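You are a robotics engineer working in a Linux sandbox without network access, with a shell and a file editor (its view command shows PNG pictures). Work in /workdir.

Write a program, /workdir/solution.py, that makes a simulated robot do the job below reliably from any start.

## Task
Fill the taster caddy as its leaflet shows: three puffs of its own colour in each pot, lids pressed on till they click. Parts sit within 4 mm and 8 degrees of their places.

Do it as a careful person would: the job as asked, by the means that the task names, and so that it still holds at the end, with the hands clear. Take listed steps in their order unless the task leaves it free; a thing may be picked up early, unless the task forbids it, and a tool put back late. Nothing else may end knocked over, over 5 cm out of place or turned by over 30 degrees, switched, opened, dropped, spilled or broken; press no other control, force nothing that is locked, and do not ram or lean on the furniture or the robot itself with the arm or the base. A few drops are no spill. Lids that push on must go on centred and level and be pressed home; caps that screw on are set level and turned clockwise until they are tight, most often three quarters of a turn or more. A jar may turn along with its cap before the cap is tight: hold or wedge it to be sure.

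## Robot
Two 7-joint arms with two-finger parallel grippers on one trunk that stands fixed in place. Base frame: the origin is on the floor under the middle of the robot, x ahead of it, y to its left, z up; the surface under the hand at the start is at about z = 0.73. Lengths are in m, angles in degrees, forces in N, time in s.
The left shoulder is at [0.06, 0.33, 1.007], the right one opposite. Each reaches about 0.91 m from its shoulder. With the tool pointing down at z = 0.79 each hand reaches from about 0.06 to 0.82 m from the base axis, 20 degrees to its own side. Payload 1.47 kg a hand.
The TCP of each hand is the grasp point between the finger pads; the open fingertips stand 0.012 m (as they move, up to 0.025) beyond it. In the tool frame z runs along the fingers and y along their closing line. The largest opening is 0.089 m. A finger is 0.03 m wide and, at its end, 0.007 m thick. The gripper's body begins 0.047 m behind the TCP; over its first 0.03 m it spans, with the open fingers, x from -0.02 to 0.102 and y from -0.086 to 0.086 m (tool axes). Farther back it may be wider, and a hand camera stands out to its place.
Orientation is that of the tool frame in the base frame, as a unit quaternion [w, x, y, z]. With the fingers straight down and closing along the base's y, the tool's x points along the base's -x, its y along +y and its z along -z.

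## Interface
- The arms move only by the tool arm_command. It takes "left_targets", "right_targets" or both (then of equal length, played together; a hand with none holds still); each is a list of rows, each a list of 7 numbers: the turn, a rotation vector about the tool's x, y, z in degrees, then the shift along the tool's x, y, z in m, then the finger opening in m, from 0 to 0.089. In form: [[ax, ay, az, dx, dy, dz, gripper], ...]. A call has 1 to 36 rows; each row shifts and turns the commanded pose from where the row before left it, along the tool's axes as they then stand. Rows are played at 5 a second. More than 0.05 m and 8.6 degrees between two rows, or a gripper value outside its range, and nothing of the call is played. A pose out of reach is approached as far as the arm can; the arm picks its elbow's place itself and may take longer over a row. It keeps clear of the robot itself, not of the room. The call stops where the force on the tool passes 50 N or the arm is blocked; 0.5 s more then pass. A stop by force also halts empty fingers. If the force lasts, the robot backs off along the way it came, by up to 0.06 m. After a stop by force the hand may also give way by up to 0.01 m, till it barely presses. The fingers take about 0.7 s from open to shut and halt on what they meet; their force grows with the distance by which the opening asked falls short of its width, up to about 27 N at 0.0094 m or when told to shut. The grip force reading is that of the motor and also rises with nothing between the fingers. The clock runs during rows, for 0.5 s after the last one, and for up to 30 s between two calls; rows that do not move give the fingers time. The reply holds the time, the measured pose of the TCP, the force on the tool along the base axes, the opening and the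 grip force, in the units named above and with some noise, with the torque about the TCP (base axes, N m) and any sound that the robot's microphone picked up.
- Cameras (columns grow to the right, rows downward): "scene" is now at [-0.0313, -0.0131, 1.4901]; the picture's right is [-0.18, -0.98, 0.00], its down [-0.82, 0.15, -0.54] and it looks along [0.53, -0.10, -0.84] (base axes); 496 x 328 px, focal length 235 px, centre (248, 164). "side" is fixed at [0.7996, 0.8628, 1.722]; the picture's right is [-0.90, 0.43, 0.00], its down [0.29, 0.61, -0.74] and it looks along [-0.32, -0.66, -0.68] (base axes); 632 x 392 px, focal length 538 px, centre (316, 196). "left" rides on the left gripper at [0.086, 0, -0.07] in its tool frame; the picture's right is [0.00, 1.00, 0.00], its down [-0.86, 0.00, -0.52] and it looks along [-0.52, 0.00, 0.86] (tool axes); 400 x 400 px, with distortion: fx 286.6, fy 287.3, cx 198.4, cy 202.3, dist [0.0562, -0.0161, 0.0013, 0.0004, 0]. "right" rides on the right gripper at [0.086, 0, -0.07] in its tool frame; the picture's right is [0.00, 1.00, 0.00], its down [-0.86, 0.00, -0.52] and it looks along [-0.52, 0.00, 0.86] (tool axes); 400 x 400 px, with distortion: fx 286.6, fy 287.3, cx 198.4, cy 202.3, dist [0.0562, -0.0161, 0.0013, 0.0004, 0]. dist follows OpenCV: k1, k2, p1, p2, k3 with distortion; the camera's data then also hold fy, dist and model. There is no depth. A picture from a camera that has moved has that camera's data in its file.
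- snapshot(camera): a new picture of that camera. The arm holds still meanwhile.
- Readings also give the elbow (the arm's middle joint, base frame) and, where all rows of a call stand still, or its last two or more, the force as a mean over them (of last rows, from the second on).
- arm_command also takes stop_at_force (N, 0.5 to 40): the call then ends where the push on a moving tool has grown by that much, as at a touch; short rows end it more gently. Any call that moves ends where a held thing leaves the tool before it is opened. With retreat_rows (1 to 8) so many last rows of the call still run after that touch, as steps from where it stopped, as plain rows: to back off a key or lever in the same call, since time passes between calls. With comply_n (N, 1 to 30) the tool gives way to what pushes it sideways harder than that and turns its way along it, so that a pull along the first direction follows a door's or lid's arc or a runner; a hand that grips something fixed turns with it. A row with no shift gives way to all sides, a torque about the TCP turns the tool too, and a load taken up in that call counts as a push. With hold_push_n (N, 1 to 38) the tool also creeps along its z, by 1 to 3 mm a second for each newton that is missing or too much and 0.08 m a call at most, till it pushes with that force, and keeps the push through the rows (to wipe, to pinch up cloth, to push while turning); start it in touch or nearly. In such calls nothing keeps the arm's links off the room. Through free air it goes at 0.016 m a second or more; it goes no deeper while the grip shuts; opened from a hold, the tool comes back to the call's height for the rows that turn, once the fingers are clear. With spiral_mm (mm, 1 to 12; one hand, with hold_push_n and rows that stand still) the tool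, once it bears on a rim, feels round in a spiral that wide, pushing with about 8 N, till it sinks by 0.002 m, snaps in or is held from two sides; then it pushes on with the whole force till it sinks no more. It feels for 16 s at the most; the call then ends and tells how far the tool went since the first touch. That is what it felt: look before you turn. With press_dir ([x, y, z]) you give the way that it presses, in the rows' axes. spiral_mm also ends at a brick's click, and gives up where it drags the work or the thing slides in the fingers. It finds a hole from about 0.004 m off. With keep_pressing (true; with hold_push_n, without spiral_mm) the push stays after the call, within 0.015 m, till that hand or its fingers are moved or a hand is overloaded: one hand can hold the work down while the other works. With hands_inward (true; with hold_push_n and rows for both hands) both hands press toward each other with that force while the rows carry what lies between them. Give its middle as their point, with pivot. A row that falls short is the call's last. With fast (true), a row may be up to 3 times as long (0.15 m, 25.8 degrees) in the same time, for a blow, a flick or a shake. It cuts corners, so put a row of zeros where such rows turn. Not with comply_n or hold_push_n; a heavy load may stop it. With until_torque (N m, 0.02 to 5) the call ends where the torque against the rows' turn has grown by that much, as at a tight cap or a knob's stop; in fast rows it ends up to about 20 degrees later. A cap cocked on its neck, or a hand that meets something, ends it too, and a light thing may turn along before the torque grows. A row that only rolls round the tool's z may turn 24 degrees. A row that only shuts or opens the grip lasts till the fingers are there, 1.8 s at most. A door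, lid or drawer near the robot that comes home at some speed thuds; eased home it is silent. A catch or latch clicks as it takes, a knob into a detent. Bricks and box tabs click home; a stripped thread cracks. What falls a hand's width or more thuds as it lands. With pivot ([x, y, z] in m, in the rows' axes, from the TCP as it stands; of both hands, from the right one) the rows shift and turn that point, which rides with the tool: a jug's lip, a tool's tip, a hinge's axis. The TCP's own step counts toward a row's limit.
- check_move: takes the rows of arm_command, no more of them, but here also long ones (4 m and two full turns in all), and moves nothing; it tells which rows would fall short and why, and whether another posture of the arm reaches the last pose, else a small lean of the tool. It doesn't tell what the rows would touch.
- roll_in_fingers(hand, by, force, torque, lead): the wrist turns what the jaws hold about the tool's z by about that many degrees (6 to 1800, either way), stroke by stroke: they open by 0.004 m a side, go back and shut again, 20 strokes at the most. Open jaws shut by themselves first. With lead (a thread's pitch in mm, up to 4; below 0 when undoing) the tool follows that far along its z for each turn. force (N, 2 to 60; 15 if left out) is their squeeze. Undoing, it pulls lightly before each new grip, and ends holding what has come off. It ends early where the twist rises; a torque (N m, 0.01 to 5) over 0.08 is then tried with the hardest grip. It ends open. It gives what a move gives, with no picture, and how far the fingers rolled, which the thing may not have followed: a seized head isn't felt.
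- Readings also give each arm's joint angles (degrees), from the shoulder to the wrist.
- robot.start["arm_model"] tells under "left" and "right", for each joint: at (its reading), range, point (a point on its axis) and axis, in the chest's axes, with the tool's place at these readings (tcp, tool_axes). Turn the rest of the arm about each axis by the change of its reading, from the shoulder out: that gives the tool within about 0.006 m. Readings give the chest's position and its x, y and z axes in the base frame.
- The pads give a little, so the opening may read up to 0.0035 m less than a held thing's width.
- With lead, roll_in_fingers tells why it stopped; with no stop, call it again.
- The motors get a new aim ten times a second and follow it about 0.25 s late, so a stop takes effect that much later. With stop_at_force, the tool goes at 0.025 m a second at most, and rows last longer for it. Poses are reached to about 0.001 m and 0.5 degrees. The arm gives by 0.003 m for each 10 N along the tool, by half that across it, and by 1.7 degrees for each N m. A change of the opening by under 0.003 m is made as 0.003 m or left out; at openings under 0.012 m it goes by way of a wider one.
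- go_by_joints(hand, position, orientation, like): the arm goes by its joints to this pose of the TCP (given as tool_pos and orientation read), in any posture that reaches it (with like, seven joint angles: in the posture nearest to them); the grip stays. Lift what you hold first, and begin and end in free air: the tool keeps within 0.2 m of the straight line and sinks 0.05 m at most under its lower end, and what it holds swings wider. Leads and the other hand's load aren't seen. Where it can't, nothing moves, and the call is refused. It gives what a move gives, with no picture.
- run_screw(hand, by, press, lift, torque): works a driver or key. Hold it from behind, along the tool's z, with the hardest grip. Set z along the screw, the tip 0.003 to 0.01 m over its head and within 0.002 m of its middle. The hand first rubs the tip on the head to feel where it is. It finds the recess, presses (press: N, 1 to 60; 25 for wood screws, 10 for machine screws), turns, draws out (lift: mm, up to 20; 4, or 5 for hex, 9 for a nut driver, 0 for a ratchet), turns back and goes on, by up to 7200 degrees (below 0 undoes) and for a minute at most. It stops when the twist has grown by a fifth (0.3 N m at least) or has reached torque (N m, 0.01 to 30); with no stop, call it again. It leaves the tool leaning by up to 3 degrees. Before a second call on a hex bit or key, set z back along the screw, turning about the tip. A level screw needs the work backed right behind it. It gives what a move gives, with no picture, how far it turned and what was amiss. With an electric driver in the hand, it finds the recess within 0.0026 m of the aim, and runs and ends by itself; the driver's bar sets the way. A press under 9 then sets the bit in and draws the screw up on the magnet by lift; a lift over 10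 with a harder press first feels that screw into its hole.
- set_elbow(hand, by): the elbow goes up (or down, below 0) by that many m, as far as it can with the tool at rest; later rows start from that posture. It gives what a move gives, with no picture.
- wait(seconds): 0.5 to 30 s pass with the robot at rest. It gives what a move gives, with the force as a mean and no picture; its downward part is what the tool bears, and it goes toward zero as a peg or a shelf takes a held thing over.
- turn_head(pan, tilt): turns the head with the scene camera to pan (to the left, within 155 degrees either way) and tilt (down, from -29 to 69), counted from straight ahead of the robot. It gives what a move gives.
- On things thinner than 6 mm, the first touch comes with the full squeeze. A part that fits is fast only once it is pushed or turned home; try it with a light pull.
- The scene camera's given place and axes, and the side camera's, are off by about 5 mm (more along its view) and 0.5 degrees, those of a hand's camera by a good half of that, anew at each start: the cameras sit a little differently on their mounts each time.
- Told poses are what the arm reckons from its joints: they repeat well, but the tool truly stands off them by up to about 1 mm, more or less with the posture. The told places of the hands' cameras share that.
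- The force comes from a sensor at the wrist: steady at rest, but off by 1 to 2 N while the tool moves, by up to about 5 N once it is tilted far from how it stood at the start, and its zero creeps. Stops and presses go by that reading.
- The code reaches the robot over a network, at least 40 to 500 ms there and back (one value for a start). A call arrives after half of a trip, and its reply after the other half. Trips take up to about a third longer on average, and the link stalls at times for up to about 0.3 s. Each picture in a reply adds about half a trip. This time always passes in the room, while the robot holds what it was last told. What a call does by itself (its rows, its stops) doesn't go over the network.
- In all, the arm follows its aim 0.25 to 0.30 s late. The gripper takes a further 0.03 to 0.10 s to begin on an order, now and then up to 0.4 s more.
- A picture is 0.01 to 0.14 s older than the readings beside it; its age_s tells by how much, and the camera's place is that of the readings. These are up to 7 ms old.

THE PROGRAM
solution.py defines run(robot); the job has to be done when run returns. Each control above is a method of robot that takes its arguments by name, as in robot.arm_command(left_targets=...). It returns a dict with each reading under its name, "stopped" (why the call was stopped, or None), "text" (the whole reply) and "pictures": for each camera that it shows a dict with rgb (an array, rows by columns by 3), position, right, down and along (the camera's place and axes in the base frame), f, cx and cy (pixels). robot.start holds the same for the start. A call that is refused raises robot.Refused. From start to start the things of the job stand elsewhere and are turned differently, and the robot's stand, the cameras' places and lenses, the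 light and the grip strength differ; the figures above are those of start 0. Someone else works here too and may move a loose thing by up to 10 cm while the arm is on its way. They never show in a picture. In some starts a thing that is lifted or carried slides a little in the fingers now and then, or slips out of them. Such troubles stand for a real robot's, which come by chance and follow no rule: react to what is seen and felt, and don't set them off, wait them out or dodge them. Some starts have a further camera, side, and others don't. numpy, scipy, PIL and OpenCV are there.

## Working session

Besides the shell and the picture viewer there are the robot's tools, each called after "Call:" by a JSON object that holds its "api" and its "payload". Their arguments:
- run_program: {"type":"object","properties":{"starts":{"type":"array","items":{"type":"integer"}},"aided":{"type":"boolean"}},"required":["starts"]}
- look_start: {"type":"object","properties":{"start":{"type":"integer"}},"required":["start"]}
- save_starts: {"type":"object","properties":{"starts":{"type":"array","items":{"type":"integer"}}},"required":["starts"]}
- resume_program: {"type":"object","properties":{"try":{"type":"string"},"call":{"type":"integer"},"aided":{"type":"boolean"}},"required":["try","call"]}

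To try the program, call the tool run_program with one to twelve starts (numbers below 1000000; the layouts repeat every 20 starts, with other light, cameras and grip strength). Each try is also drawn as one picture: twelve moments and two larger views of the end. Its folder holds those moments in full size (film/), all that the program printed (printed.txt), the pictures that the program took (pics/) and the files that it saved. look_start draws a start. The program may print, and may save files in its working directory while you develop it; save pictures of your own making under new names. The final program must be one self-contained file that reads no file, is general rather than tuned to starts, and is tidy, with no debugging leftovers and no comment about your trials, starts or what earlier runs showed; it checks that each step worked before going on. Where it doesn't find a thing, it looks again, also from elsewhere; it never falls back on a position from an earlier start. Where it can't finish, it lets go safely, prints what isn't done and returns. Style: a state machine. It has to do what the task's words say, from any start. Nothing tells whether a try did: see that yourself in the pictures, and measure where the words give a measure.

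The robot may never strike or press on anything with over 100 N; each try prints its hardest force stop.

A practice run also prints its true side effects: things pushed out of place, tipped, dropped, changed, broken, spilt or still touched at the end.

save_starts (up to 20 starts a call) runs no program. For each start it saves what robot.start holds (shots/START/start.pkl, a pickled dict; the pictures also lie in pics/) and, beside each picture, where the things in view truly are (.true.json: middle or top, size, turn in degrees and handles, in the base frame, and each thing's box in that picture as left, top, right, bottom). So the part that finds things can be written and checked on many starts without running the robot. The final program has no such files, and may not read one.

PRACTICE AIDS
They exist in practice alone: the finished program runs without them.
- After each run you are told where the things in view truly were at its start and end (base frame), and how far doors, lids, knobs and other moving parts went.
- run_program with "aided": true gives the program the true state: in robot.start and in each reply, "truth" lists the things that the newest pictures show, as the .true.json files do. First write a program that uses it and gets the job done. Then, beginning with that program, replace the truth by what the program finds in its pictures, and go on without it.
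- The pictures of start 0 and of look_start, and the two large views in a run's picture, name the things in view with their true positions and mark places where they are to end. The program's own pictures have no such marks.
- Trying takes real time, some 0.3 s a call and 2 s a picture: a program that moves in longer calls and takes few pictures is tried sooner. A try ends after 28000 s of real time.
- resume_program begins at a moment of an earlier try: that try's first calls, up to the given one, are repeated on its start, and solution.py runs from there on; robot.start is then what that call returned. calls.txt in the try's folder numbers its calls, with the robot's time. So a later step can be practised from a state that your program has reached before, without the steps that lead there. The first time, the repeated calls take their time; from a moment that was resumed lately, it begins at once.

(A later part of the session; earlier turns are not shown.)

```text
row 3: joint 7 at its end (1 is at the shoulder); short by 0.011 m and 9.0 degrees; another posture of the arm reaches the last pose)
red pot lid CHECK [  0.468  -0.159   0.828  -1.482 -16.935  -5.   ] rel -28 0.49 right hand would fall short: row 3, 4, 5, 6, 7 (row 3: joint 7 at its end (1 is at the shoulder); short by 0.004 m and 6.0 degrees; another posture of the arm reaches the last pose)
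red pot lid CHECK [  0.496  -0.125   0.828 -16.421  -4.4   -75.   ] rel -100 0.68 right hand would fall short: row 4, 5, 6, 7 (row 4: joint 7 at its end (1 is at the shoulder); short by 0.038 m and 49.0 degrees; another posture of the arm reaches the last pose)
red pot lid hover CHECK [  0.506  -0.162   0.835   0.      0.    -75.   ] rel -96 0.64 right hand would fall short: row 3, 4, 5, 6, 7 (row 3: joint 7 at its end (1 is at the shoulder); short by 0.004 m and 5.0 degrees; another posture of the arm reaches the last pose)
green pot lid CHECK [  0.445  -0.242   0.828  -1.482 -16.935  -5.   ] rel -18 0.4 right hand would fall short: row 3, 4, 5, 6, 7 (row 3: joint 7 at its end (1 is at the shoulder); short by 0.005 m and 9.0 degrees; another posture of the arm reaches the last pose)
green pot lid CHECK [  0.473  -0.208   0.828 -16.421  -4.4   -75.   ] rel -92 0.58 right hand would fall short: row 4, 5, 6, 7 (row 4: joint 7 at its end (1 is at the shoulder); short by 0.036 m and 51.0 degrees; another posture of the arm reaches the last pose)
green pot lid hover CHECK [  0.483  -0.245   0.835   0.      0.    -75.   ] rel -86 0.57 right hand would fall short: row 3, 4, 5, 6, 7 (row 3: joint 7 at its end (1 is at the shoulder); short by 0.006 m and 7.0 degrees; another posture of the arm reaches the last pose)
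taster sign CHECK [  0.536  -0.127   0.858  -1.482 -16.935  -5.   ] rel -28 0.61 right hand would fall short: row 3, 4, 5, 6, 7 (row 3: joint 7 at its end (1 is at the shoulder); short by 0.006 m and 8.0 degrees; another posture of the arm reaches the last pose)
taster sign CHECK [  0.564  -0.093   0.858 -16.421  -4.4   -75.   ] rel -100 0.8 right hand would fall short: row 4, 5, 6, 7 (row 4: joint 7 at its end (1 is at the shoulder); short by 0.051 m and 51.0 degrees; another posture of the arm reaches the last pose)
park CHECK [  0.34  -0.47   1.     0.     0.   -35.  ] rel -8 0.53 right hand would fall short: row 3, 4, 5, 6 (row 3: joint 2, 7 at its end (1 is at the shoulder); short by 0.023 m and 21.0 degrees; another posture of the arm reaches the last pose)

start 6: the program ran to its end; ended at 105 s after 102 calls; force stops 0; side effects: none; picture: runs/008_start6/film.png
truly, at the start (base frame, m): cheese pot middle [0.296, -0.063, 0.756], turned 46.0 degrees; cheese puff middle [0.39, 0.457, 0.75], turned 48.0 degrees; cheese puff middle [0.349, 0.405, 0.75], turned -173.0 degrees; cheese puff middle [0.417, 0.419, 0.75], turned 59.0 degrees; chilli pot middle [0.549, -0.028, 0.756], turned 142.0 degrees; chilli puff middle [0.381, 0.392, 0.75], turned 155.0 degrees; chilli puff middle [0.364, 0.347, 0.75], turned 119.0 degrees; chilli puff middle [0.422, 0.375, 0.75], turned -62.0 degrees; seaweed pot middle [0.303, -0.162, 0.756], turned 14.0 degrees; seaweed puff middle [0.451, 0.444, 0.75], turned 173.0 degrees; seaweed puff middle [0.472, 0.385, 0.75], turned 153.0 degrees; seaweed puff middle [0.43, 0.333, 0.75], turned -161.0 degrees; taster sign middle [0.524, -0.13, 0.773], turned -90.0 degrees; yellow pot lid middle [0.241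, -0.248, 0.743], turned 54.0 degrees; red pot lid middle [0.421, -0.054, 0.743], turned -179.0 degrees; green pot lid middle [0.433, -0.245, 0.743], turned -90.0 degrees
truly, at the end (base frame, m): cheese pot middle [0.296, -0.063, 0.756], turned 46.0 degrees; cheese puff middle [0.39, 0.457, 0.75], turned 48.0 degrees; cheese puff middle [0.349, 0.405, 0.75], turned -173.0 degrees; cheese puff middle [0.417, 0.419, 0.75], turned 59.0 degrees; chilli pot middle [0.549, -0.028, 0.756], turned 142.0 degrees; chilli puff middle [0.381, 0.392, 0.75], turned 155.0 degrees; chilli puff middle [0.364, 0.347, 0.75], turned 119.0 degrees; chilli puff middle [0.422, 0.375, 0.75], turned -62.0 degrees; seaweed pot middle [0.303, -0.162, 0.756], turned 14.0 degrees; seaweed puff middle [0.451, 0.444, 0.75], turned 173.0 degrees; seaweed puff middle [0.472, 0.385, 0.75], turned 153.0 degrees; seaweed puff middle [0.43, 0.333, 0.75], turned -161.0 degrees; taster sign middle [0.524, -0.13, 0.773], turned -90.0 degrees; yellow pot lid middle [0.241, -0.248, 0.743], turned 54.0 degrees; red pot lid middle [0.421, -0.054, 0.743], turned -179.0 degrees; green pot lid middle [0.433, -0.245, 0.743], turned -90.0 degrees
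1 is at the shoulder); short by 0.022 m and 32.0 degrees; another posture of the arm reaches the last pose)
red pot lid CHECK [  0.383  -0.051   0.828  -1.482 -16.935  -5.   ] rel -46 0.49 right hand would fall short: row 4, 5, 6, 7 (row 4: joint 7 at its end (1 is at the shoulder); short by 0.015 m and 42.0 degrees; another posture of the arm reaches the last pose)
red pot lid CHECK [ 4.1100e-01 -1.7000e-02  8.2800e-01 -1.6421e+01 -4.4000e+00 -7.5000e+01] rel -117 0.69 right hand would fall short: row 4, 5, 6, 7 (row 4: joint 7 at its end (1 is at the shoulder); short by 0.02 m and 35.0 degrees; another posture of the arm reaches the last pose)
red pot lid hover CHECK [ 4.21e-01 -5.40e-02  8.35e-01  0.00e+00  0.00e+00 -7.50e+01] rel -112 0.61 right hand would fall short: row 4, 5, 6, 7 (row 4: joint 7 at its end (1 is at the shoulder); short by 0.022 m and 39.0 degrees; another posture of the arm reaches the last pose)
green pot lid CHECK [  0.395  -0.242   0.828  -1.482 -16.935  -5.   ] rel -20 0.33 right hand would fall short: row 4, 5, 6, 7 (row 4: joint 7 at its end (1 is at the shoulder); short by 0.03 m and 48.0 degrees; another posture of the arm reaches the last pose)
green pot lid CHECK [  0.423  -0.208   0.828 -16.421  -4.4   -75.   ] rel -94 0.51 right hand would fall short: row 4, 5, 6, 7 (row 4: joint 7 at its end (1 is at the shoulder); short by 0.03 m and 41.0 degrees; another posture of the arm reaches the last pose)
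green pot lid hover CHECK [  0.433  -0.245   0.835   0.      0.    -75.   ] rel -88 0.5 right hand would fall short: row 4, 5, 6, 7 (row 4: joint 7 at its end (1 is at the shoulder); short by 0.039 m and 44.0 degrees; another posture of the arm reaches the last pose)
taster sign CHECK [  0.486  -0.127   0.858  -1.482 -16.935  -5.   ] rel -31 0.54 right hand would fall short: row 4, 5, 6, 7 (row 4: joint 7 at its end (1 is at the shoulder); short by 0.032 m and 48.0 degrees; another posture of the arm reaches the last pose)
taster sign CHECK [  0.514  -0.093   0.858 -16.421  -4.4   -75.   ] rel -103 0.74 right hand would fall short: row 4, 5, 6, 7 (row 4: joint 7 at its end (1 is at the shoulder); short by 0.037 m and 43.0 degrees; another posture of the arm reaches the last pose)
park CHECK [  0.34  -0.47   1.     0.     0.   -35.  ] rel -8 0.53 right hand would fall short: row 3, 4, 5, 6, 7 (row 3: joint 2, 7 at its end (1 is at the shoulder); short by 0.01 m and 7.0 degrees; another posture of the arm reaches the last pose)

start 7: the program ran to its end; ended at 128 s after 102 calls; force stops 0; side effects: none; picture: runs/008_start7/film.png
truly, at the start (base frame, m): cheese pot middle [0.23, 0.096, 0.753], turned 84.0 degrees; cheese puff middle [0.39, 0.407, 0.75], turned 49.0 degrees; cheese puff middle [0.349, 0.355, 0.75], turned -173.0 degrees; cheese puff middle [0.417, 0.369, 0.75], turned 59.0 degrees; chilli pot middle [0.279, -0.132, 0.756], turned 39.0 degrees; chilli puff middle [0.381, 0.342, 0.75], turned 155.0 degrees; chilli puff middle [0.364, 0.297, 0.75], turned 119.0 degrees; chilli puff middle [0.422, 0.325, 0.75], turned -62.0 degrees; seaweed pot middle [0.362, -0.283, 0.756], turned 178.0 degrees; seaweed puff middle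 [0.451, 0.394, 0.75], turned 173.0 degrees; seaweed puff middle [0.471, 0.335, 0.75], turned 153.0 degrees; seaweed puff middle [0.43, 0.283, 0.75], turned -161.0 degrees; taster sign middle [0.524, -0.18, 0.773], turned -90.0 degrees; yellow pot lid middle [0.256, -0.014, 0.743], turned -62.0 degrees; red pot lid middle [0.433, -0.205, 0.743], turned -90.0 degrees; green pot lid middle [0.433, -0.295, 0.743], turned -90.0 degrees
truly, at the end (base frame, m): cheese pot middle [0.23, 0.096, 0.753], turned 84.0 degrees; cheese puff middle [0.39, 0.407, 0.75], turned 49.0 degrees; cheese puff middle [0.349, 0.355, 0.75], turned -173.0 degrees; cheese puff middle [0.417, 0.369, 0.75], turned 59.0 degrees; chilli pot middle [0.279, -0.132, 0.756], turned 39.0 degrees; chilli puff middle [0.381, 0.342, 0.75], turned 155.0 degrees; chilli puff middle [0.364, 0.297, 0.75], turned 119.0 degrees; chilli puff middle [0.422, 0.325, 0.75], turned -62.0 degrees; seaweed pot middle [0.362, -0.283, 0.756], turned 178.0 degrees; seaweed puff middle [0.451, 0.394, 0.75], turned 173.0 degrees; seaweed puff middle [0.471, 0.335, 0.75], turned 153.0 degrees; seaweed puff middle [0.43, 0.283, 0.75], turned -161.0 degrees; taster sign middle [0.524, -0.18, 0.773], turned -90.0 degrees; yellow pot lid middle [0.256, -0.014, 0.743], turned -62.0 degrees; red pot lid middle [0.433, -0.205, 0.743], turned -90.0 degrees; green pot lid middle [0.433, -0.295, 0.743], turned -90.0 degrees
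 4: joint 7 at its end (1 is at the shoulder); short by 0.009 m and 20.0 degrees; another posture of the arm reaches the last pose)
red pot lid CHECK [  0.395  -0.202   0.828  -1.482 -16.935  -5.   ] rel -26 0.35 right hand would fall short: row 4, 5, 6, 7 (row 4: joint 7 at its end (1 is at the shoulder); short by 0.033 m and 34.0 degrees; another posture of the arm reaches the last pose)
red pot lid CHECK [  0.423  -0.168   0.828 -16.421  -4.4   -75.   ] rel -99 0.54 right hand would fall short: row 4, 5, 6, 7, 8 (row 4: joint 7 at its end (1 is at the shoulder); short by 0.035 m and 28.0 degrees; another posture of the arm reaches the last pose)
red pot lid hover CHECK [  0.433  -0.205   0.835   0.      0.    -75.   ] rel -94 0.51 right hand would fall short: row 4, 5, 6, 7, 8 (row 4: joint 7 at its end (1 is at the shoulder); short by 0.042 m and 31.0 degrees; another posture of the arm reaches the last pose)
green pot lid CHECK [  0.395  -0.292   0.828  -1.482 -16.935  -5.   ] rel -12 0.31 right hand would fall short: row 4, 5, 6, 7 (row 4: joint 7 at its end (1 is at the shoulder); short by 0.042 m and 34.0 degrees; another posture of the arm reaches the last pose)
green pot lid CHECK [  0.423  -0.258   0.828 -16.421  -4.4   -75.   ] rel -86 0.48 right hand would fall short: row 4, 5, 6, 7, 8 (row 4: joint 7 at its end (1 is at the shoulder); short by 0.043 m and 29.0 degrees; another posture of the arm reaches the last pose)
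green pot lid hover CHECK [  0.433  -0.295   0.835   0.      0.    -75.   ] rel -80 0.48 right hand would fall short: row 4, 5, 6, 7, 8 (row 4: joint 7 at its end (1 is at the shoulder); short by 0.052 m and 33.0 degrees; another posture of the arm reaches the last pose)
taster sign CHECK [  0.486  -0.177   0.858  -1.482 -16.935  -5.   ] rel -25 0.51 right hand would fall short: row 4, 5, 6, 7 (row 4: joint 7 at its end (1 is at the shoulder); short by 0.041 m and 37.0 degrees; another posture of the arm reaches the last pose)
taster sign CHECK [  0.514  -0.143   0.858 -16.421  -4.4   -75.   ] rel -97 0.69 right hand would fall short: row 4, 5, 6, 7 (row 4: joint 7 at its end (1 is at the shoulder); short by 0.047 m and 34.0 degrees; another posture of the arm reaches the last pose)
park CHECK [  0.34  -0.47   1.     0.     0.   -35.  ] rel -8 0.53 right hand would fall short: row 4, 5, 6, 7 (row 4: joint 2, 7 at its end (1 is at the shoulder); short by 0.078 m and 42.0 degrees; another posture of the arm reaches the last pose)

start 8: the program ran to its end; ended at 98 s after 102 calls; force stops 0; side effects: none; picture: runs/008_start8/film.png
truly, at the start (base frame, m): cheese pot middle [0.32, 0.093, 0.756], turned -2.0 degrees; cheese puff middle [0.44, 0.357, 0.75], turned 49.0 degrees; cheese puff middle [0.399, 0.305, 0.75], turned -173.0 degrees; cheese puff middle [0.467, 0.319, 0.75], turned 59.0 degrees; chilli pot middle [0.636, -0.292, 0.753], turned 165.0 degrees; chilli puff middle [0.431, 0.292, 0.75], turned 155.0 degrees; chilli puff middle [0.414, 0.247, 0.75], turned 119.0 degrees; chilli puff middle [0.472, 0.275, 0.75], turned -62.0 degrees; seaweed pot middle [0.349, -0.369, 0.756], turned -145.0 degrees; seaweed puff middle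 [0.501, 0.344, 0.75], turned 173.0 degrees; seaweed puff middle [0.521, 0.285, 0.75], turned 153.0 degrees; seaweed puff middle [0.48, 0.233, 0.75], turned -161.0 degrees; taster sign middle [0.574, -0.23, 0.773], turned -90.0 degrees; yellow pot lid middle [0.313, 0.002, 0.743], turned 59.0 degrees; red pot lid middle [0.47, -0.221, 0.743], turned 165.0 degrees; green pot lid middle [0.483, -0.345, 0.743], turned -90.0 degrees
truly, at the end (base frame, m): cheese pot middle [0.32, 0.093, 0.756], turned -2.0 degrees; cheese puff middle [0.44, 0.357, 0.75], turned 49.0 degrees; cheese puff middle [0.399, 0.305, 0.75], turned -173.0 degrees; cheese puff middle [0.467, 0.319, 0.75], turned 59.0 degrees; chilli pot middle [0.636, -0.292, 0.753], turned 165.0 degrees; chilli puff middle [0.431, 0.292, 0.75], turned 155.0 degrees; chilli puff middle [0.414, 0.247, 0.75], turned 119.0 degrees; chilli puff middle [0.472, 0.275, 0.75], turned -62.0 degrees; seaweed pot middle [0.349, -0.369, 0.756], turned -145.0 degrees; seaweed puff middle [0.501, 0.344, 0.75], turned 173.0 degrees; seaweed puff middle [0.521, 0.285, 0.75], turned 153.0 degrees; seaweed puff middle [0.48, 0.233, 0.75], turned -161.0 degrees; taster sign middle [0.574, -0.23, 0.773], turned -90.0 degrees; yellow pot lid middle [0.313, 0.002, 0.743], turned 59.0 degrees; red pot lid middle [0.47, -0.221, 0.743], turned 165.0 degrees; green pot lid middle [0.483, -0.345, 0.743], turned -90.0 degrees
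5, 6, 7, 8 (row 4: joint 7 at its end (1 is at the shoulder); short by 0.011 m and 31.0 degrees; another posture of the arm reaches the last pose)
red pot lid CHECK [  0.432  -0.218   0.828  -1.482 -16.935  -5.   ] rel -22 0.4 right hand would fall short: row 4, 5, 6, 7 (row 4: joint 7 at its end (1 is at the shoulder); short by 0.043 m and 43.0 degrees; another posture of the arm reaches the last pose)
red pot lid CHECK [  0.46   -0.184   0.828 -16.421  -4.4   -75.   ] rel -95 0.58 right hand would fall short: row 4, 5, 6, 7 (row 4: joint 7 at its end (1 is at the shoulder); short by 0.044 m and 39.0 degrees; another posture of the arm reaches the last pose)
red pot lid hover CHECK [  0.47   -0.221   0.835   0.      0.    -75.   ] rel -90 0.56 right hand would fall short: row 4, 5, 6, 7 (row 4: joint 7 at its end (1 is at the shoulder); short by 0.053 m and 41.0 degrees; another posture of the arm reaches the last pose)
green pot lid CHECK [  0.445  -0.34    0.828  -2.077 -16.873  -7.018] rel -5 0.38 right hand would fall short: row 3, 4, 5, 6 (row 3: joint 7 at its end (1 is at the shoulder); short by 0.013 m and 11.0 degrees; another posture of the arm reaches the last pose)
green pot lid CHECK [  0.474  -0.307   0.828 -16.565  -3.819 -77.018] rel -80 0.53 right hand would fall short: row 4, 5, 6, 7 (row 4: joint 7 at its end (1 is at the shoulder); short by 0.062 m and 40.0 degrees; another posture of the arm reaches the last pose)
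green pot lid hover CHECK [  0.483  -0.345   0.835   0.      0.    -77.018] rel -75 0.56 right hand would fall short: row 4, 5, 6, 7 (row 4: joint 7 at its end (1 is at the shoulder); short by 0.073 m and 43.0 degrees; another posture of the arm reaches the last pose)
taster sign CHECK [  0.536  -0.227   0.858  -1.482 -16.935  -5.   ] rel -17 0.55 right hand would fall short: row 4, 5, 6, 7 (row 4: joint 7 at its end (1 is at the shoulder); short by 0.055 m and 48.0 degrees; another posture of the arm reaches the last pose)
taster sign CHECK [  0.564  -0.193   0.858 -16.421  -4.4   -75.   ] rel -90 0.73 right hand would fall short: row 4, 5, 6, 7 (row 4: joint 7 at its end (1 is at the shoulder); short by 0.06 m and 44.0 degrees; another posture of the arm reaches the last pose)
park CHECK [  0.34  -0.47   1.     0.     0.   -35.  ] rel -8 0.53 right hand would fall short: row 4, 5, 6, 7 (row 4: joint 2, 7 at its end (1 is at the shoulder); short by 0.097 m and 54.0 degrees; another posture of the arm reaches the last pose)

start 13: the program ran to its end; ended at 92 s after 102 calls; force stops 0; side effects: none; picture: runs/008_start13/film.png
truly, at the start (base frame, m): cheese pot middle [0.271, -0.019, 0.756], turned -25.0 degrees; cheese puff middle [0.39, 0.307, 0.75], turned 48.0 degrees; cheese puff middle [0.349, 0.255, 0.75], turned -173.0 degrees; cheese puff middle [0.417, 0.269, 0.75], turned 59.0 degrees; chilli pot middle [0.306, -0.137, 0.756], turned 36.0 degrees; chilli puff middle [0.381, 0.242, 0.75], turned 155.0 degrees; chilli puff middle [0.364, 0.197, 0.75], turned 119.0 degrees; chilli puff middle [0.422, 0.225, 0.75], turned -62.0 degrees; seaweed pot middle [0.405, -0.324, 0.756], turned 81.0 degrees; seaweed puff middle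 [0.451, 0.294, 0.75], turned 173.0 degrees; seaweed puff middle [0.471, 0.235, 0.75], turned 153.0 degrees; seaweed puff middle [0.43, 0.183, 0.75], turned -161.0 degrees; taster sign middle [0.524, -0.28, 0.773], turned -90.0 degrees; yellow pot lid middle [0.297, -0.296, 0.743], turned 88.0 degrees; red pot lid middle [0.561, -0.179, 0.743], turned -72.0 degrees; green pot lid middle [0.433, -0.395, 0.743], turned -90.0 degrees
truly, at the end (base frame, m): cheese pot middle [0.271, -0.019, 0.756], turned -25.0 degrees; cheese puff middle [0.39, 0.307, 0.75], turned 48.0 degrees; cheese puff middle [0.349, 0.255, 0.75], turned -173.0 degrees; cheese puff middle [0.417, 0.269, 0.75], turned 59.0 degrees; chilli pot middle [0.306, -0.137, 0.756], turned 36.0 degrees; chilli puff middle [0.381, 0.242, 0.75], turned 155.0 degrees; chilli puff middle [0.364, 0.197, 0.75], turned 119.0 degrees; chilli puff middle [0.422, 0.225, 0.75], turned -62.0 degrees; seaweed pot middle [0.405, -0.324, 0.756], turned 81.0 degrees; seaweed puff middle [0.451, 0.294, 0.75], turned 173.0 degrees; seaweed puff middle [0.471, 0.235, 0.75], turned 153.0 degrees; seaweed puff middle [0.43, 0.183, 0.75], turned -161.0 degrees; taster sign middle [0.524, -0.28, 0.773], turned -90.0 degrees; yellow pot lid middle [0.297, -0.296, 0.743], turned 88.0 degrees; red pot lid middle [0.561, -0.179, 0.743], turned -72.0 degrees; green pot lid middle [0.433, -0.395, 0.743], turned -90.0 degrees
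row 4: joint 2, 7 at its end (1 is at the shoulder); short by 0.033 m and 32.0 degrees; another posture of the arm reaches the last pose)
red pot lid CHECK [  0.523  -0.176   0.828  -1.482 -16.935  -5.   ] rel -23 0.55 right hand would fall short: row 4, 5, 6, 7 (row 4: joint 7 at its end (1 is at the shoulder); short by 0.043 m and 47.0 degrees; another posture of the arm reaches the last pose)
red pot lid CHECK [  0.551  -0.142   0.828 -16.421  -4.4   -75.   ] rel -96 0.73 right hand would fall short: row 4, 5, 6, 7 (row 4: joint 7 at its end (1 is at the shoulder); short by 0.048 m and 42.0 degrees; another posture of the arm reaches the last pose)
red pot lid hover CHECK [  0.561  -0.179   0.835   0.      0.    -75.   ] rel -92 0.71 right hand would fall short: row 4, 5, 6, 7 (row 4: joint 7 at its end (1 is at the shoulder); short by 0.056 m and 44.0 degrees; another posture of the arm reaches the last pose)
green pot lid CHECK [  0.396  -0.385   0.828  -4.363 -16.431 -14.87 ] rel -6 0.31 right hand would fall short: row 3, 4, 5, 6 (row 3: joint 2, 7 at its end (1 is at the shoulder); short by 0.01 m and 8.0 degrees; another posture of the arm reaches the last pose)
green pot lid CHECK [  0.43   -0.357   0.828 -16.932  -1.52  -84.87 ] rel -81 0.47 right hand would fall short: row 4, 5, 6, 7, 8 (row 4: joint 7 at its end (1 is at the shoulder); short by 0.052 m and 37.0 degrees; another posture of the arm reaches the last pose)
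green pot lid hover CHECK [  0.433  -0.395   0.835   0.      0.    -84.87 ] rel -75 0.49 right hand would fall short: row 3, 4, 5, 6, 7 (row 3: joint 7 at its end (1 is at the shoulder); short by 0.021 m and 14.0 degrees; another posture of the arm reaches the last pose)
taster sign CHECK [  0.486  -0.277   0.858  -1.482 -16.935  -5.   ] rel -12 0.46 right hand would fall short: row 4, 5, 6, 7 (row 4: joint 7 at its end (1 is at the shoulder); short by 0.047 m and 47.0 degrees; another posture of the arm reaches the last pose)
taster sign CHECK [  0.514  -0.243   0.858 -16.421  -4.4   -75.   ] rel -86 0.63 right hand would fall short: row 4, 5, 6, 7 (row 4: joint 7 at its end (1 is at the shoulder); short by 0.051 m and 42.0 degrees; another posture of the arm reaches the last pose)
park CHECK [  0.34  -0.47   1.     0.     0.   -35.  ] rel -8 0.53 right hand would fall short: row 4, 5, 6, 7 (row 4: joint 2, 7 at its end (1 is at the shoulder); short by 0.081 m and 55.0 degrees; another posture of the arm reaches the last pose)

start 14: the program ran to its end; ended at 137 s after 102 calls; force stops 0; side effects: none; picture: runs/008_start14/film.png
truly, at the start (base frame, m): cheese pot middle [0.554, -0.421, 0.754], turned 130.0 degrees; cheese puff middle [0.59, 0.357, 0.75], turned 48.0 degrees; cheese puff middle [0.549, 0.305, 0.75], turned -173.0 degrees; cheese puff middle [0.617, 0.319, 0.75], turned 59.0 degrees; chilli pot middle [0.437, -0.32, 0.755], turned 176.0 degrees; chilli puff middle [0.581, 0.292, 0.75], turned 155.0 degrees; chilli puff middle [0.564, 0.247, 0.75], turned 119.0 degrees; chilli puff middle [0.622, 0.275, 0.75], turned -62.0 degrees; seaweed pot middle [0.55, -0.323, 0.756], turned 85.0 degrees; seaweed puff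 middle [0.651, 0.344, 0.75], turned 173.0 degrees; seaweed puff middle [0.671, 0.284, 0.75], turned 153.0 degrees; seaweed puff middle [0.63, 0.233, 0.75], turned -161.0 degrees; taster sign middle [0.724, -0.23, 0.773], turned -90.0 degrees; yellow pot lid middle [0.454, -0.107, 0.743], turned -102.0 degrees; red pot lid middle [0.713, -0.368, 0.743], turned -166.0 degrees; green pot lid middle [0.633, -0.345, 0.743], turned -90.0 degrees
truly, at the end (base frame, m): cheese pot middle [0.554, -0.421, 0.754], turned 130.0 degrees; cheese puff middle [0.59, 0.357, 0.75], turned 48.0 degrees; cheese puff middle [0.549, 0.305, 0.75], turned -173.0 degrees; cheese puff middle [0.617, 0.319, 0.75], turned 59.0 degrees; chilli pot middle [0.437, -0.32, 0.755], turned 176.0 degrees; chilli puff middle [0.581, 0.292, 0.75], turned 155.0 degrees; chilli puff middle [0.564, 0.247, 0.75], turned 119.0 degrees; chilli puff middle [0.622, 0.275, 0.75], turned -62.0 degrees; seaweed pot middle [0.55, -0.323, 0.756], turned 85.0 degrees; seaweed puff middle [0.651, 0.344, 0.75], turned 173.0 degrees; seaweed puff middle [0.671, 0.284, 0.75], turned 153.0 degrees; seaweed puff middle [0.63, 0.233, 0.75], turned -161.0 degrees; taster sign middle [0.724, -0.23, 0.773], turned -90.0 degrees; yellow pot lid middle [0.454, -0.107, 0.743], turned -102.0 degrees; red pot lid middle [0.713, -0.368, 0.743], turned -166.0 degrees; green pot lid middle [0.633, -0.345, 0.743], turned -90.0 degrees
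 row 3, 4, 5, 6 (row 3: joint 7 at its end (1 is at the shoulder); short by 0.039 m and 38.0 degrees; another posture of the arm reaches the last pose)
red pot lid CHECK [  0.675  -0.362   0.828  -2.463 -16.821  -8.331] rel -5 0.74 right hand would fall short: row 3, 4, 5, 6 (row 3: joint 7 at its end (1 is at the shoulder); short by 0.023 m and 51.0 degrees; another posture of the arm reaches the last pose)
red pot lid CHECK [  0.705  -0.33    0.828 -16.649  -3.438 -78.331] rel -78 0.88 right hand would fall short: row 3, 4, 5, 6 (row 3: joint 7 at its end (1 is at the shoulder); short by 0.03 m and 43.0 degrees; another posture of the arm reaches the last pose)
red pot lid hover CHECK [  0.713  -0.368   0.835   0.      0.    -78.331] rel -75 0.92 right hand would fall short: row 3, 4, 5, 6 (row 3: joint 7 at its end (1 is at the shoulder); short by 0.031 m and 46.0 degrees; another posture of the arm reaches the last pose)
green pot lid CHECK [  0.595  -0.341   0.828  -1.924 -16.891  -6.5  ] rel -5 0.62 right hand would fall short: row 3, 4, 5, 6 (row 3: joint 7 at its end (1 is at the shoulder); short by 0.013 m and 49.0 degrees; another posture of the arm reaches the last pose)
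green pot lid CHECK [  0.624  -0.308   0.828 -16.53   -3.969 -76.5  ] rel -79 0.76 right hand would fall short: row 3, 4, 5, 6 (row 3: joint 7 at its end (1 is at the shoulder); short by 0.02 m and 43.0 degrees; another posture of the arm reaches the last pose)
green pot lid hover CHECK [  0.633  -0.345   0.835   0.      0.    -76.5  ] rel -75 0.79 right hand would fall short: row 3, 4, 5, 6 (row 3: joint 7 at its end (1 is at the shoulder); short by 0.019 m and 45.0 degrees; another posture of the arm reaches the last pose)
taster sign CHECK [  0.686  -0.227   0.858  -1.482 -16.935  -5.   ] rel -14 0.78 right hand would fall short: row 3, 4, 5, 6 (row 3: joint 7 at its end (1 is at the shoulder); short by 0.033 m and 48.0 degrees; another posture of the arm reaches the last pose)
taster sign CHECK [  0.714  -0.193   0.858 -16.421  -4.4   -75.   ] rel -87 0.94 right hand would fall short: row 3, 4, 5, 6 (row 3: joint 7 at its end (1 is at the shoulder); short by 0.038 m and 41.0 degrees; another posture of the arm reaches the last pose)
park CHECK [  0.34  -0.47   1.     0.     0.   -35.  ] rel -8 0.53 right hand would fall short: row 2, 3, 4, 5 (row 2: joint 7 at its end (1 is at the shoulder); short by 0.003 m and 5.0 degrees; another posture of the arm reaches the last pose)

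start 16: the program ran to its end; ended at 74 s after 88 calls; force stops 0; side effects: none; picture: runs/008_start16/film.png
truly, at the start (base frame, m): cheese pot middle [0.659, 0.04, 0.756], turned -71.0 degrees; cheese puff middle [0.49, 0.457, 0.75], turned 48.0 degrees; cheese puff middle [0.449, 0.405, 0.75], turned -173.0 degrees; cheese puff middle [0.517, 0.419, 0.75], turned 59.0 degrees; chilli pot middle [0.452, -0.323, 0.753], turned 77.0 degrees; chilli puff middle [0.481, 0.392, 0.75], turned 155.0 degrees; chilli puff middle [0.464, 0.347, 0.75], turned 119.0 degrees; chilli puff middle [0.522, 0.375, 0.75], turned -62.0 degrees; seaweed pot middle [0.443, -0.21, 0.756], turned 103.0 degrees; seaweed puff middle [0.551, 0.444, 0.75], turned 173.0 degrees; seaweed puff middle [0.572, 0.385, 0.75], turned 153.0 degrees; seaweed puff middle [0.53, 0.333, 0.75], turned -161.0 degrees; taster sign middle [0.624, -0.13, 0.773], turned -90.0 degrees; yellow pot lid middle [0.423, -0.112, 0.743], turned -2.0 degrees; red pot lid middle [0.635, -0.251, 0.743], turned -27.0 degrees; green pot lid middle [0.533, -0.245, 0.743], turned -90.0 degrees
truly, at the end (base frame, m): cheese pot middle [0.659, 0.04, 0.756], turned -71.0 degrees; cheese puff middle [0.49, 0.457, 0.75], turned 48.0 degrees; cheese puff middle [0.449, 0.405, 0.75], turned -173.0 degrees; cheese puff middle [0.517, 0.419, 0.75], turned 59.0 degrees; chilli pot middle [0.452, -0.323, 0.753], turned 77.0 degrees; chilli puff middle [0.481, 0.392, 0.75], turned 155.0 degrees; chilli puff middle [0.464, 0.347, 0.75], turned 119.0 degrees; chilli puff middle [0.522, 0.375, 0.75], turned -62.0 degrees; seaweed pot middle [0.443, -0.21, 0.756], turned 103.0 degrees; seaweed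 puff middle [0.551, 0.444, 0.75], turned 173.0 degrees; seaweed puff middle [0.572, 0.385, 0.75], turned 153.0 degrees; seaweed puff middle [0.53, 0.333, 0.75], turned -161.0 degrees; taster sign middle [0.624, -0.13, 0.773], turned -90.0 degrees; yellow pot lid middle [0.423, -0.112, 0.743], turned -2.0 degrees; red pot lid middle [0.635, -0.251, 0.743], turned -27.0 degrees; green pot lid middle [0.533, -0.245, 0.743], turned -90.0 degrees
 7 (row 3: joint 7 at its end (1 is at the shoulder); short by 0.017 m and 20.0 degrees; another posture of the arm reaches the last pose)
red pot lid CHECK [  0.597  -0.248   0.828  -1.482 -16.935  -5.   ] rel -14 0.63 right hand would fall short: row 3, 4, 5, 6 (row 3: joint 7 at its end (1 is at the shoulder); short by 0.038 m and 47.0 degrees; another posture of the arm reaches the last pose)
red pot lid CHECK [  0.625  -0.214   0.828 -16.421  -4.4   -75.   ] rel -87 0.79 right hand would fall short: row 3, 4, 5, 6 (row 3: joint 7 at its end (1 is at the shoulder); short by 0.024 m and 27.0 degrees; another posture of the arm reaches the last pose)
red pot lid hover CHECK [  0.635  -0.251   0.835   0.      0.    -75.   ] rel -83 0.8 right hand would fall short: row 3, 4, 5, 6 (row 3: joint 7 at its end (1 is at the shoulder); short by 0.028 m and 28.0 degrees; another posture of the arm reaches the last pose)
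green pot lid CHECK [  0.495  -0.242   0.828  -1.482 -16.935  -5.   ] rel -16 0.48 right hand would fall short: row 3, 4, 5, 6 (row 3: joint 7 at its end (1 is at the shoulder); short by 0.038 m and 44.0 degrees; another posture of the arm reaches the last pose)
green pot lid CHECK [  0.523  -0.208   0.828 -16.421  -4.4   -75.   ] rel -90 0.65 right hand would fall short: row 3, 4, 5, 6, 7 (row 3: joint 7 at its end (1 is at the shoulder); short by 0.022 m and 23.0 degrees; another posture of the arm reaches the last pose)
green pot lid hover CHECK [  0.533  -0.245   0.835   0.      0.    -75.   ] rel -85 0.65 right hand would fall short: row 3, 4, 5, 6, 7 (row 3: joint 7 at its end (1 is at the shoulder); short by 0.025 m and 24.0 degrees; another posture of the arm reaches the last pose)
taster sign CHECK [  0.586  -0.127   0.858  -1.482 -16.935  -5.   ] rel -26 0.68 right hand would fall short: row 3, 4, 5, 6 (row 3: joint 7 at its end (1 is at the shoulder); short by 0.022 m and 47.0 degrees; another posture of the arm reaches the last pose)
taster sign CHECK [  0.614  -0.093   0.858 -16.421  -4.4   -75.   ] rel -98 0.86 right hand would fall short: row 3, 4, 5, 6, 7 (row 3: joint 7 at its end (1 is at the shoulder); short by 0.012 m and 26.0 degrees; another posture of the arm reaches the last pose)
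park CHECK [  0.34  -0.47   1.     0.     0.   -35.  ] rel -8 0.53 right hand would fall short: row 3, 4, 5, 6 (row 3: joint 7 at its end (1 is at the shoulder); short by 0.064 m and 35.0 degrees; another posture of the arm reaches the last pose)

start 17: the program ran to its end; ended at 98 s after 102 calls; force stops 0; side effects: none; picture: runs/008_start17/film.png
truly, at the start (base frame, m): cheese pot middle [0.648, -0.147, 0.756], turned -112.0 degrees; cheese puff middle [0.49, 0.307, 0.75], turned 48.0 degrees; cheese puff middle [0.449, 0.255, 0.75], turned -173.0 degrees; cheese puff middle [0.517, 0.269, 0.75], turned 59.0 degrees; chilli pot middle [0.335, -0.432, 0.754], turned -84.0 degrees; chilli puff middle [0.481, 0.242, 0.75], turned 155.0 degrees; chilli puff middle [0.464, 0.197, 0.75], turned 119.0 degrees; chilli puff middle [0.522, 0.225, 0.75], turned -62.0 degrees; seaweed pot middle [0.455, -0.389, 0.756], turned -34.0 degrees; seaweed puff middle [0.551, 0.294, 0.75], turned 173.0 degrees; seaweed puff middle [0.571, 0.235, 0.75], turned 153.0 degrees; seaweed puff middle [0.53, 0.183, 0.75], turned -161.0 degrees; taster sign middle [0.624, -0.28, 0.773], turned -90.0 degrees; yellow pot lid middle [0.338, -0.155, 0.742], turned -30.0 degrees; red pot lid middle [0.571, -0.243, 0.743], turned -105.0 degrees; green pot lid middle [0.539, -0.419, 0.743], turned -74.0 degrees
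truly, at the end (base frame, m): cheese pot middle [0.648, -0.147, 0.756], turned -112.0 degrees; cheese puff middle [0.49, 0.307, 0.75], turned 48.0 degrees; cheese puff middle [0.449, 0.255, 0.75], turned -173.0 degrees; cheese puff middle [0.517, 0.269, 0.75], turned 59.0 degrees; chilli pot middle [0.335, -0.432, 0.754], turned -84.0 degrees; chilli puff middle [0.481, 0.242, 0.75], turned 155.0 degrees; chilli puff middle [0.464, 0.197, 0.75], turned 119.0 degrees; chilli puff middle [0.522, 0.225, 0.75], turned -62.0 degrees; seaweed pot middle [0.455, -0.389, 0.756], turned -34.0 degrees; seaweed puff middle [0.551, 0.294, 0.75], turned 173.0 degrees; seaweed puff middle [0.571, 0.235, 0.75], turned 153.0 degrees; seaweed puff middle [0.53, 0.183, 0.75], turned -161.0 degrees; taster sign middle [0.624, -0.28, 0.773], turned -90.0 degrees; yellow pot lid middle [0.338, -0.155, 0.742], turned -30.0 degrees; red pot lid middle [0.571, -0.243, 0.743], turned -105.0 degrees; green pot lid middle [0.539, -0.419, 0.743], turned -74.0 degrees
ow 3, 4, 5, 6, 7 (row 3: joint 7 at its end (1 is at the shoulder); short by 0.023 m and 25.0 degrees; another posture of the arm reaches the last pose)
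red pot lid CHECK [  0.533  -0.24    0.828  -1.482 -16.935  -5.   ] rel -16 0.54 right hand would fall short: row 3, 4, 5 (row 3: joint 7 at its end (1 is at the shoulder); short by 0.016 m and 53.0 degrees; another posture of the arm reaches the last pose)
red pot lid CHECK [  0.561  -0.206   0.828 -16.421  -4.4   -75.   ] rel -89 0.71 right hand would fall short: row 3, 4, 5, 6 (row 3: joint 7 at its end (1 is at the shoulder); short by 0.008 m and 30.0 degrees; another posture of the arm reaches the last pose)
red pot lid hover CHECK [  0.571  -0.243   0.835   0.      0.    -75.   ] rel -85 0.71 right hand would fall short: row 3, 4, 5, 6 (row 3: joint 7 at its end (1 is at the shoulder); short by 0.011 m and 32.0 degrees; another posture of the arm reaches the last pose)
green pot lid CHECK [  0.502  -0.409   0.828  -4.55  -16.38  -15.524] rel -5 0.48 right hand would fall short: row 3, 4, 5, 6 (row 3: joint 7 at its end (1 is at the shoulder); short by 0.039 m and 52.0 degrees; another posture of the arm reaches the last pose)
green pot lid CHECK [  0.536  -0.381   0.828 -16.948  -1.327 -85.524] rel -79 0.63 right hand would fall short: row 3, 4, 5, 6, 7 (row 3: joint 7 at its end (1 is at the shoulder); short by 0.026 m and 31.0 degrees; another posture of the arm reaches the last pose)
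green pot lid hover CHECK [  0.539  -0.419   0.835   0.      0.    -85.524] rel -75 0.66 right hand would fall short: row 3, 4, 5, 6 (row 3: joint 7 at its end (1 is at the shoulder); short by 0.05 m and 50.0 degrees; another posture of the arm reaches the last pose)
taster sign CHECK [  0.586  -0.277   0.858  -1.482 -16.935  -5.   ] rel -11 0.61 right hand would fall short: row 3, 4, 5 (row 3: joint 7 at its end (1 is at the shoulder); short by 0.02 m and 54.0 degrees; another posture of the arm reaches the last pose)
taster sign CHECK [  0.614  -0.243   0.858 -16.421  -4.4   -75.   ] rel -84 0.77 right hand would fall short: row 3, 4, 5, 6 (row 3: joint 7 at its end (1 is at the shoulder); short by 0.011 m and 32.0 degrees; another posture of the arm reaches the last pose)
park CHECK [  0.34  -0.47   1.     0.     0.   -35.  ] rel -8 0.53 right hand would fall short: row 3, 4, 5, 6 (row 3: joint 7 at its end (1 is at the shoulder); short by 0.061 m and 45.0 degrees; another posture of the arm reaches the last pose)

start 19: the program ran to its end; ended at 107 s after 102 calls; force stops 0; side effects: none; picture: runs/008_start19/film.png
truly, at the start (base frame, m): cheese pot middle [0.443, -0.021, 0.756], turned -56.0 degrees; cheese puff middle [0.54, 0.257, 0.75], turned 48.0 degrees; cheese puff middle [0.499, 0.205, 0.75], turned -173.0 degrees; cheese puff middle [0.567, 0.219, 0.75], turned 59.0 degrees; chilli pot middle [0.568, -0.25, 0.756], turned 172.0 degrees; chilli puff middle [0.531, 0.192, 0.75], turned 155.0 degrees; chilli puff middle [0.514, 0.147, 0.75], turned 119.0 degrees; chilli puff middle [0.572, 0.175, 0.75], turned -62.0 degrees; seaweed pot middle [0.483, -0.445, 0.756], turned -90.0 degrees; seaweed puff middle [0.601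, 0.244, 0.75], turned 173.0 degrees; seaweed puff middle [0.621, 0.185, 0.75], turned 153.0 degrees; seaweed puff middle [0.58, 0.133, 0.75], turned -161.0 degrees; taster sign middle [0.674, -0.33, 0.773], turned -90.0 degrees; yellow pot lid middle [0.39, -0.287, 0.743], turned 94.0 degrees; red pot lid middle [0.729, -0.36, 0.742], turned -38.0 degrees; green pot lid middle [0.475, -0.364, 0.743], turned -43.0 degrees
truly, at the end (base frame, m): cheese pot middle [0.443, -0.021, 0.756], turned -56.0 degrees; cheese puff middle [0.54, 0.257, 0.75], turned 48.0 degrees; cheese puff middle [0.499, 0.205, 0.75], turned -173.0 degrees; cheese puff middle [0.567, 0.219, 0.75], turned 59.0 degrees; chilli pot middle [0.568, -0.25, 0.756], turned 172.0 degrees; chilli puff middle [0.531, 0.192, 0.75], turned 155.0 degrees; chilli puff middle [0.514, 0.147, 0.75], turned 119.0 degrees; chilli puff middle [0.572, 0.175, 0.75], turned -62.0 degrees; seaweed pot middle [0.483, -0.445, 0.756], turned -90.0 degrees; seaweed puff middle [0.601, 0.244, 0.75], turned 173.0 degrees; seaweed puff middle [0.621, 0.185, 0.75], turned 153.0 degrees; seaweed puff middle [0.58, 0.133, 0.75], turned -161.0 degrees; taster sign middle [0.674, -0.33, 0.773], turned -90.0 degrees; yellow pot lid middle [0.39, -0.287, 0.743], turned 94.0 degrees; red pot lid middle [0.729, -0.36, 0.742], turned -38.0 degrees; green pot lid middle [0.475, -0.364, 0.743], turned -43.0 degrees
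, 7 (row 3: joint 7 at its end (1 is at the shoulder); short by 0.004 m and 5.0 degrees; another posture of the arm reaches the last pose)
red pot lid CHECK [  0.691  -0.355   0.827  -2.239 -16.852  -7.568] rel -5 0.77 right hand would fall short: row 3, 4, 5, 6 (row 3: joint 7 at its end (1 is at the shoulder); short by 0.04 m and 34.0 degrees; another posture of the arm reaches the last pose)
red pot lid CHECK [  0.721  -0.322   0.827 -16.601  -3.66  -77.568] rel -78 0.91 right hand would fall short: row 3, 4, 5, 6, 7 (row 3: joint 7 at its end (1 is at the shoulder); short by 0.022 m and 14.0 degrees; another posture of the arm reaches the last pose)
red pot lid hover CHECK [  0.729  -0.36    0.835   0.      0.    -77.568] rel -75 0.94 right hand would fall short: row 3, 4, 5, 6, 7 (row 3: joint 7 at its end (1 is at the shoulder); short by 0.024 m and 17.0 degrees; another posture of the arm reaches the last pose)
green pot lid CHECK [  0.437  -0.358   0.828  -2.86  -16.758  -9.684] rel -6 0.37 right hand would fall short: row 3, 4, 5, 6 (row 3: joint 7 at its end (1 is at the shoulder); short by 0.025 m and 27.0 degrees; another posture of the arm reaches the last pose)
green pot lid CHECK [  0.468  -0.326   0.828 -16.725  -3.044 -79.684] rel -80 0.52 right hand would fall short: row 3, 4, 5, 6, 7 (row 3: joint 7 at its end (1 is at the shoulder); short by 0.007 m and 7.0 degrees; another posture of the arm reaches the last pose)
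green pot lid hover CHECK [  0.475  -0.364   0.835   0.      0.    -79.684] rel -75 0.55 right hand would fall short: row 3, 4, 5, 6, 7 (row 3: joint 7 at its end (1 is at the shoulder); short by 0.011 m and 9.0 degrees; another posture of the arm reaches the last pose)
taster sign CHECK [  0.636  -0.327   0.858  -1.482 -16.935  -5.   ] rel -5 0.69 right hand would fall short: row 3, 4, 5, 6 (row 3: joint 7 at its end (1 is at the shoulder); short by 0.035 m and 33.0 degrees; another posture of the arm reaches the last pose)
taster sign CHECK [  0.664  -0.293   0.858 -16.421  -4.4   -75.   ] rel -79 0.83 right hand would fall short: row 3, 4, 5, 6, 7 (row 3: joint 7 at its end (1 is at the shoulder); short by 0.016 m and 13.0 degrees; another posture of the arm reaches the last pose)
park CHECK [  0.34  -0.47   1.     0.     0.   -35.  ] rel -8 0.53 right hand would fall short: row 3, 4, 5, 6 (row 3: joint 7 at its end (1 is at the shoulder); short by 0.03 m and 21.0 degrees; another posture of the arm reaches the last pose)

start 22: the program ran to its end; ended at 113 s after 102 calls; force stops 0; side effects: none; picture: runs/008_start22/film.png
truly, at the start (base frame, m): cheese pot middle [0.667, -0.4, 0.756], turned 133.0 degrees; cheese puff middle [0.54, 0.357, 0.75], turned 48.0 degrees; cheese puff middle [0.499, 0.305, 0.75], turned -173.0 degrees; cheese puff middle [0.567, 0.319, 0.75], turned 59.0 degrees; chilli pot middle [0.42, 0.014, 0.756], turned 56.0 degrees; chilli puff middle [0.531, 0.292, 0.75], turned 155.0 degrees; chilli puff middle [0.514, 0.247, 0.75], turned 119.0 degrees; chilli puff middle [0.572, 0.275, 0.75], turned -62.0 degrees; seaweed pot middle [0.475, -0.27, 0.756], turned 60.0 degrees; seaweed puff middle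 [0.601, 0.344, 0.75], turned 173.0 degrees; seaweed puff middle [0.621, 0.285, 0.75], turned 153.0 degrees; seaweed puff middle [0.58, 0.233, 0.75], turned -161.0 degrees; taster sign middle [0.674, -0.23, 0.773], turned -90.0 degrees; yellow pot lid middle [0.651, -0.147, 0.743], turned -1.0 degrees; red pot lid middle [0.399, -0.092, 0.743], turned -115.0 degrees; green pot lid middle [0.53, -0.367, 0.743], turned 132.0 degrees
truly, at the end (base frame, m): cheese pot middle [0.667, -0.4, 0.756], turned 133.0 degrees; cheese puff middle [0.54, 0.357, 0.75], turned 48.0 degrees; cheese puff middle [0.499, 0.305, 0.75], turned -173.0 degrees; cheese puff middle [0.567, 0.319, 0.75], turned 59.0 degrees; chilli pot middle [0.42, 0.014, 0.756], turned 56.0 degrees; chilli puff middle [0.531, 0.292, 0.75], turned 155.0 degrees; chilli puff middle [0.514, 0.247, 0.75], turned 119.0 degrees; chilli puff middle [0.572, 0.275, 0.75], turned -62.0 degrees; seaweed pot middle [0.475, -0.27, 0.756], turned 60.0 degrees; seaweed puff middle [0.601, 0.344, 0.75], turned 173.0 degrees; seaweed puff middle [0.621, 0.285, 0.75], turned 153.0 degrees; seaweed puff middle [0.58, 0.233, 0.75], turned -161.0 degrees; taster sign middle [0.674, -0.23, 0.773], turned -90.0 degrees; yellow pot lid middle [0.651, -0.147, 0.743], turned -1.0 degrees; red pot lid middle [0.399, -0.092, 0.743], turned -115.0 degrees; green pot lid middle [0.53, -0.367, 0.743], turned 132.0 degrees
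int 7 at its end (1 is at the shoulder); short by 0.037 m and 47.0 degrees; another posture of the arm reaches the last pose)
red pot lid CHECK [  0.361  -0.089   0.828  -1.482 -16.935  -5.   ] rel -44 0.42 right hand would fall short: row 3, 4, 5, 6 (row 3: joint 7 at its end (1 is at the shoulder); short by 0.056 m and 49.0 degrees; another posture of the arm reaches the last pose)
red pot lid CHECK [ 3.8900e-01 -5.5000e-02  8.2800e-01 -1.6421e+01 -4.4000e+00 -7.5000e+01] rel -115 0.62 right hand would fall short: row 3, 4, 5, 6 (row 3: joint 7 at its end (1 is at the shoulder); short by 0.056 m and 40.0 degrees; another posture of the arm reaches the last pose)
red pot lid hover CHECK [  0.399  -0.092   0.835   0.      0.    -75.   ] rel -110 0.55 right hand would fall short: row 3, 4, 5, 6 (row 3: joint 7 at its end (1 is at the shoulder); short by 0.055 m and 43.0 degrees; another posture of the arm reaches the last pose)
green pot lid CHECK [  0.492  -0.361   0.828  -2.81  -16.766  -9.513] rel -5 0.46 right hand would fall short: row 3, 4, 5, 6 (row 3: joint 7 at its end (1 is at the shoulder); short by 0.021 m and 54.0 degrees; another posture of the arm reaches the last pose)
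green pot lid CHECK [  0.523  -0.329   0.828 -16.716  -3.094 -79.513] rel -80 0.6 right hand would fall short: row 3, 4, 5, 6 (row 3: joint 7 at its end (1 is at the shoulder); short by 0.02 m and 48.0 degrees; another posture of the arm reaches the last pose)
green pot lid hover CHECK [  0.53   -0.367   0.835   0.      0.    -79.513] rel -75 0.63 right hand would fall short: row 3, 4, 5, 6 (row 3: joint 7 at its end (1 is at the shoulder); short by 0.017 m and 50.0 degrees; another posture of the arm reaches the last pose)
taster sign CHECK [  0.636  -0.227   0.858  -1.482 -16.935  -5.   ] rel -15 0.7 right hand would fall short: row 3, 4, 5, 6 (row 3: joint 7 at its end (1 is at the shoulder); short by 0.025 m and 54.0 degrees; another posture of the arm reaches the last pose)
taster sign CHECK [  0.664  -0.193   0.858 -16.421  -4.4   -75.   ] rel -88 0.87 right hand would fall short: row 3, 4, 5, 6 (row 3: joint 7 at its end (1 is at the shoulder); short by 0.032 m and 48.0 degrees; another posture of the arm reaches the last pose)
park CHECK [  0.34  -0.47   1.     0.     0.   -35.  ] rel -8 0.53 right hand would fall short: row 2, 3, 4, 5 (row 2: joint 7 at its end (1 is at the shoulder); short by 0.008 m and 9.0 degrees; another posture of the arm reaches the last pose)
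```

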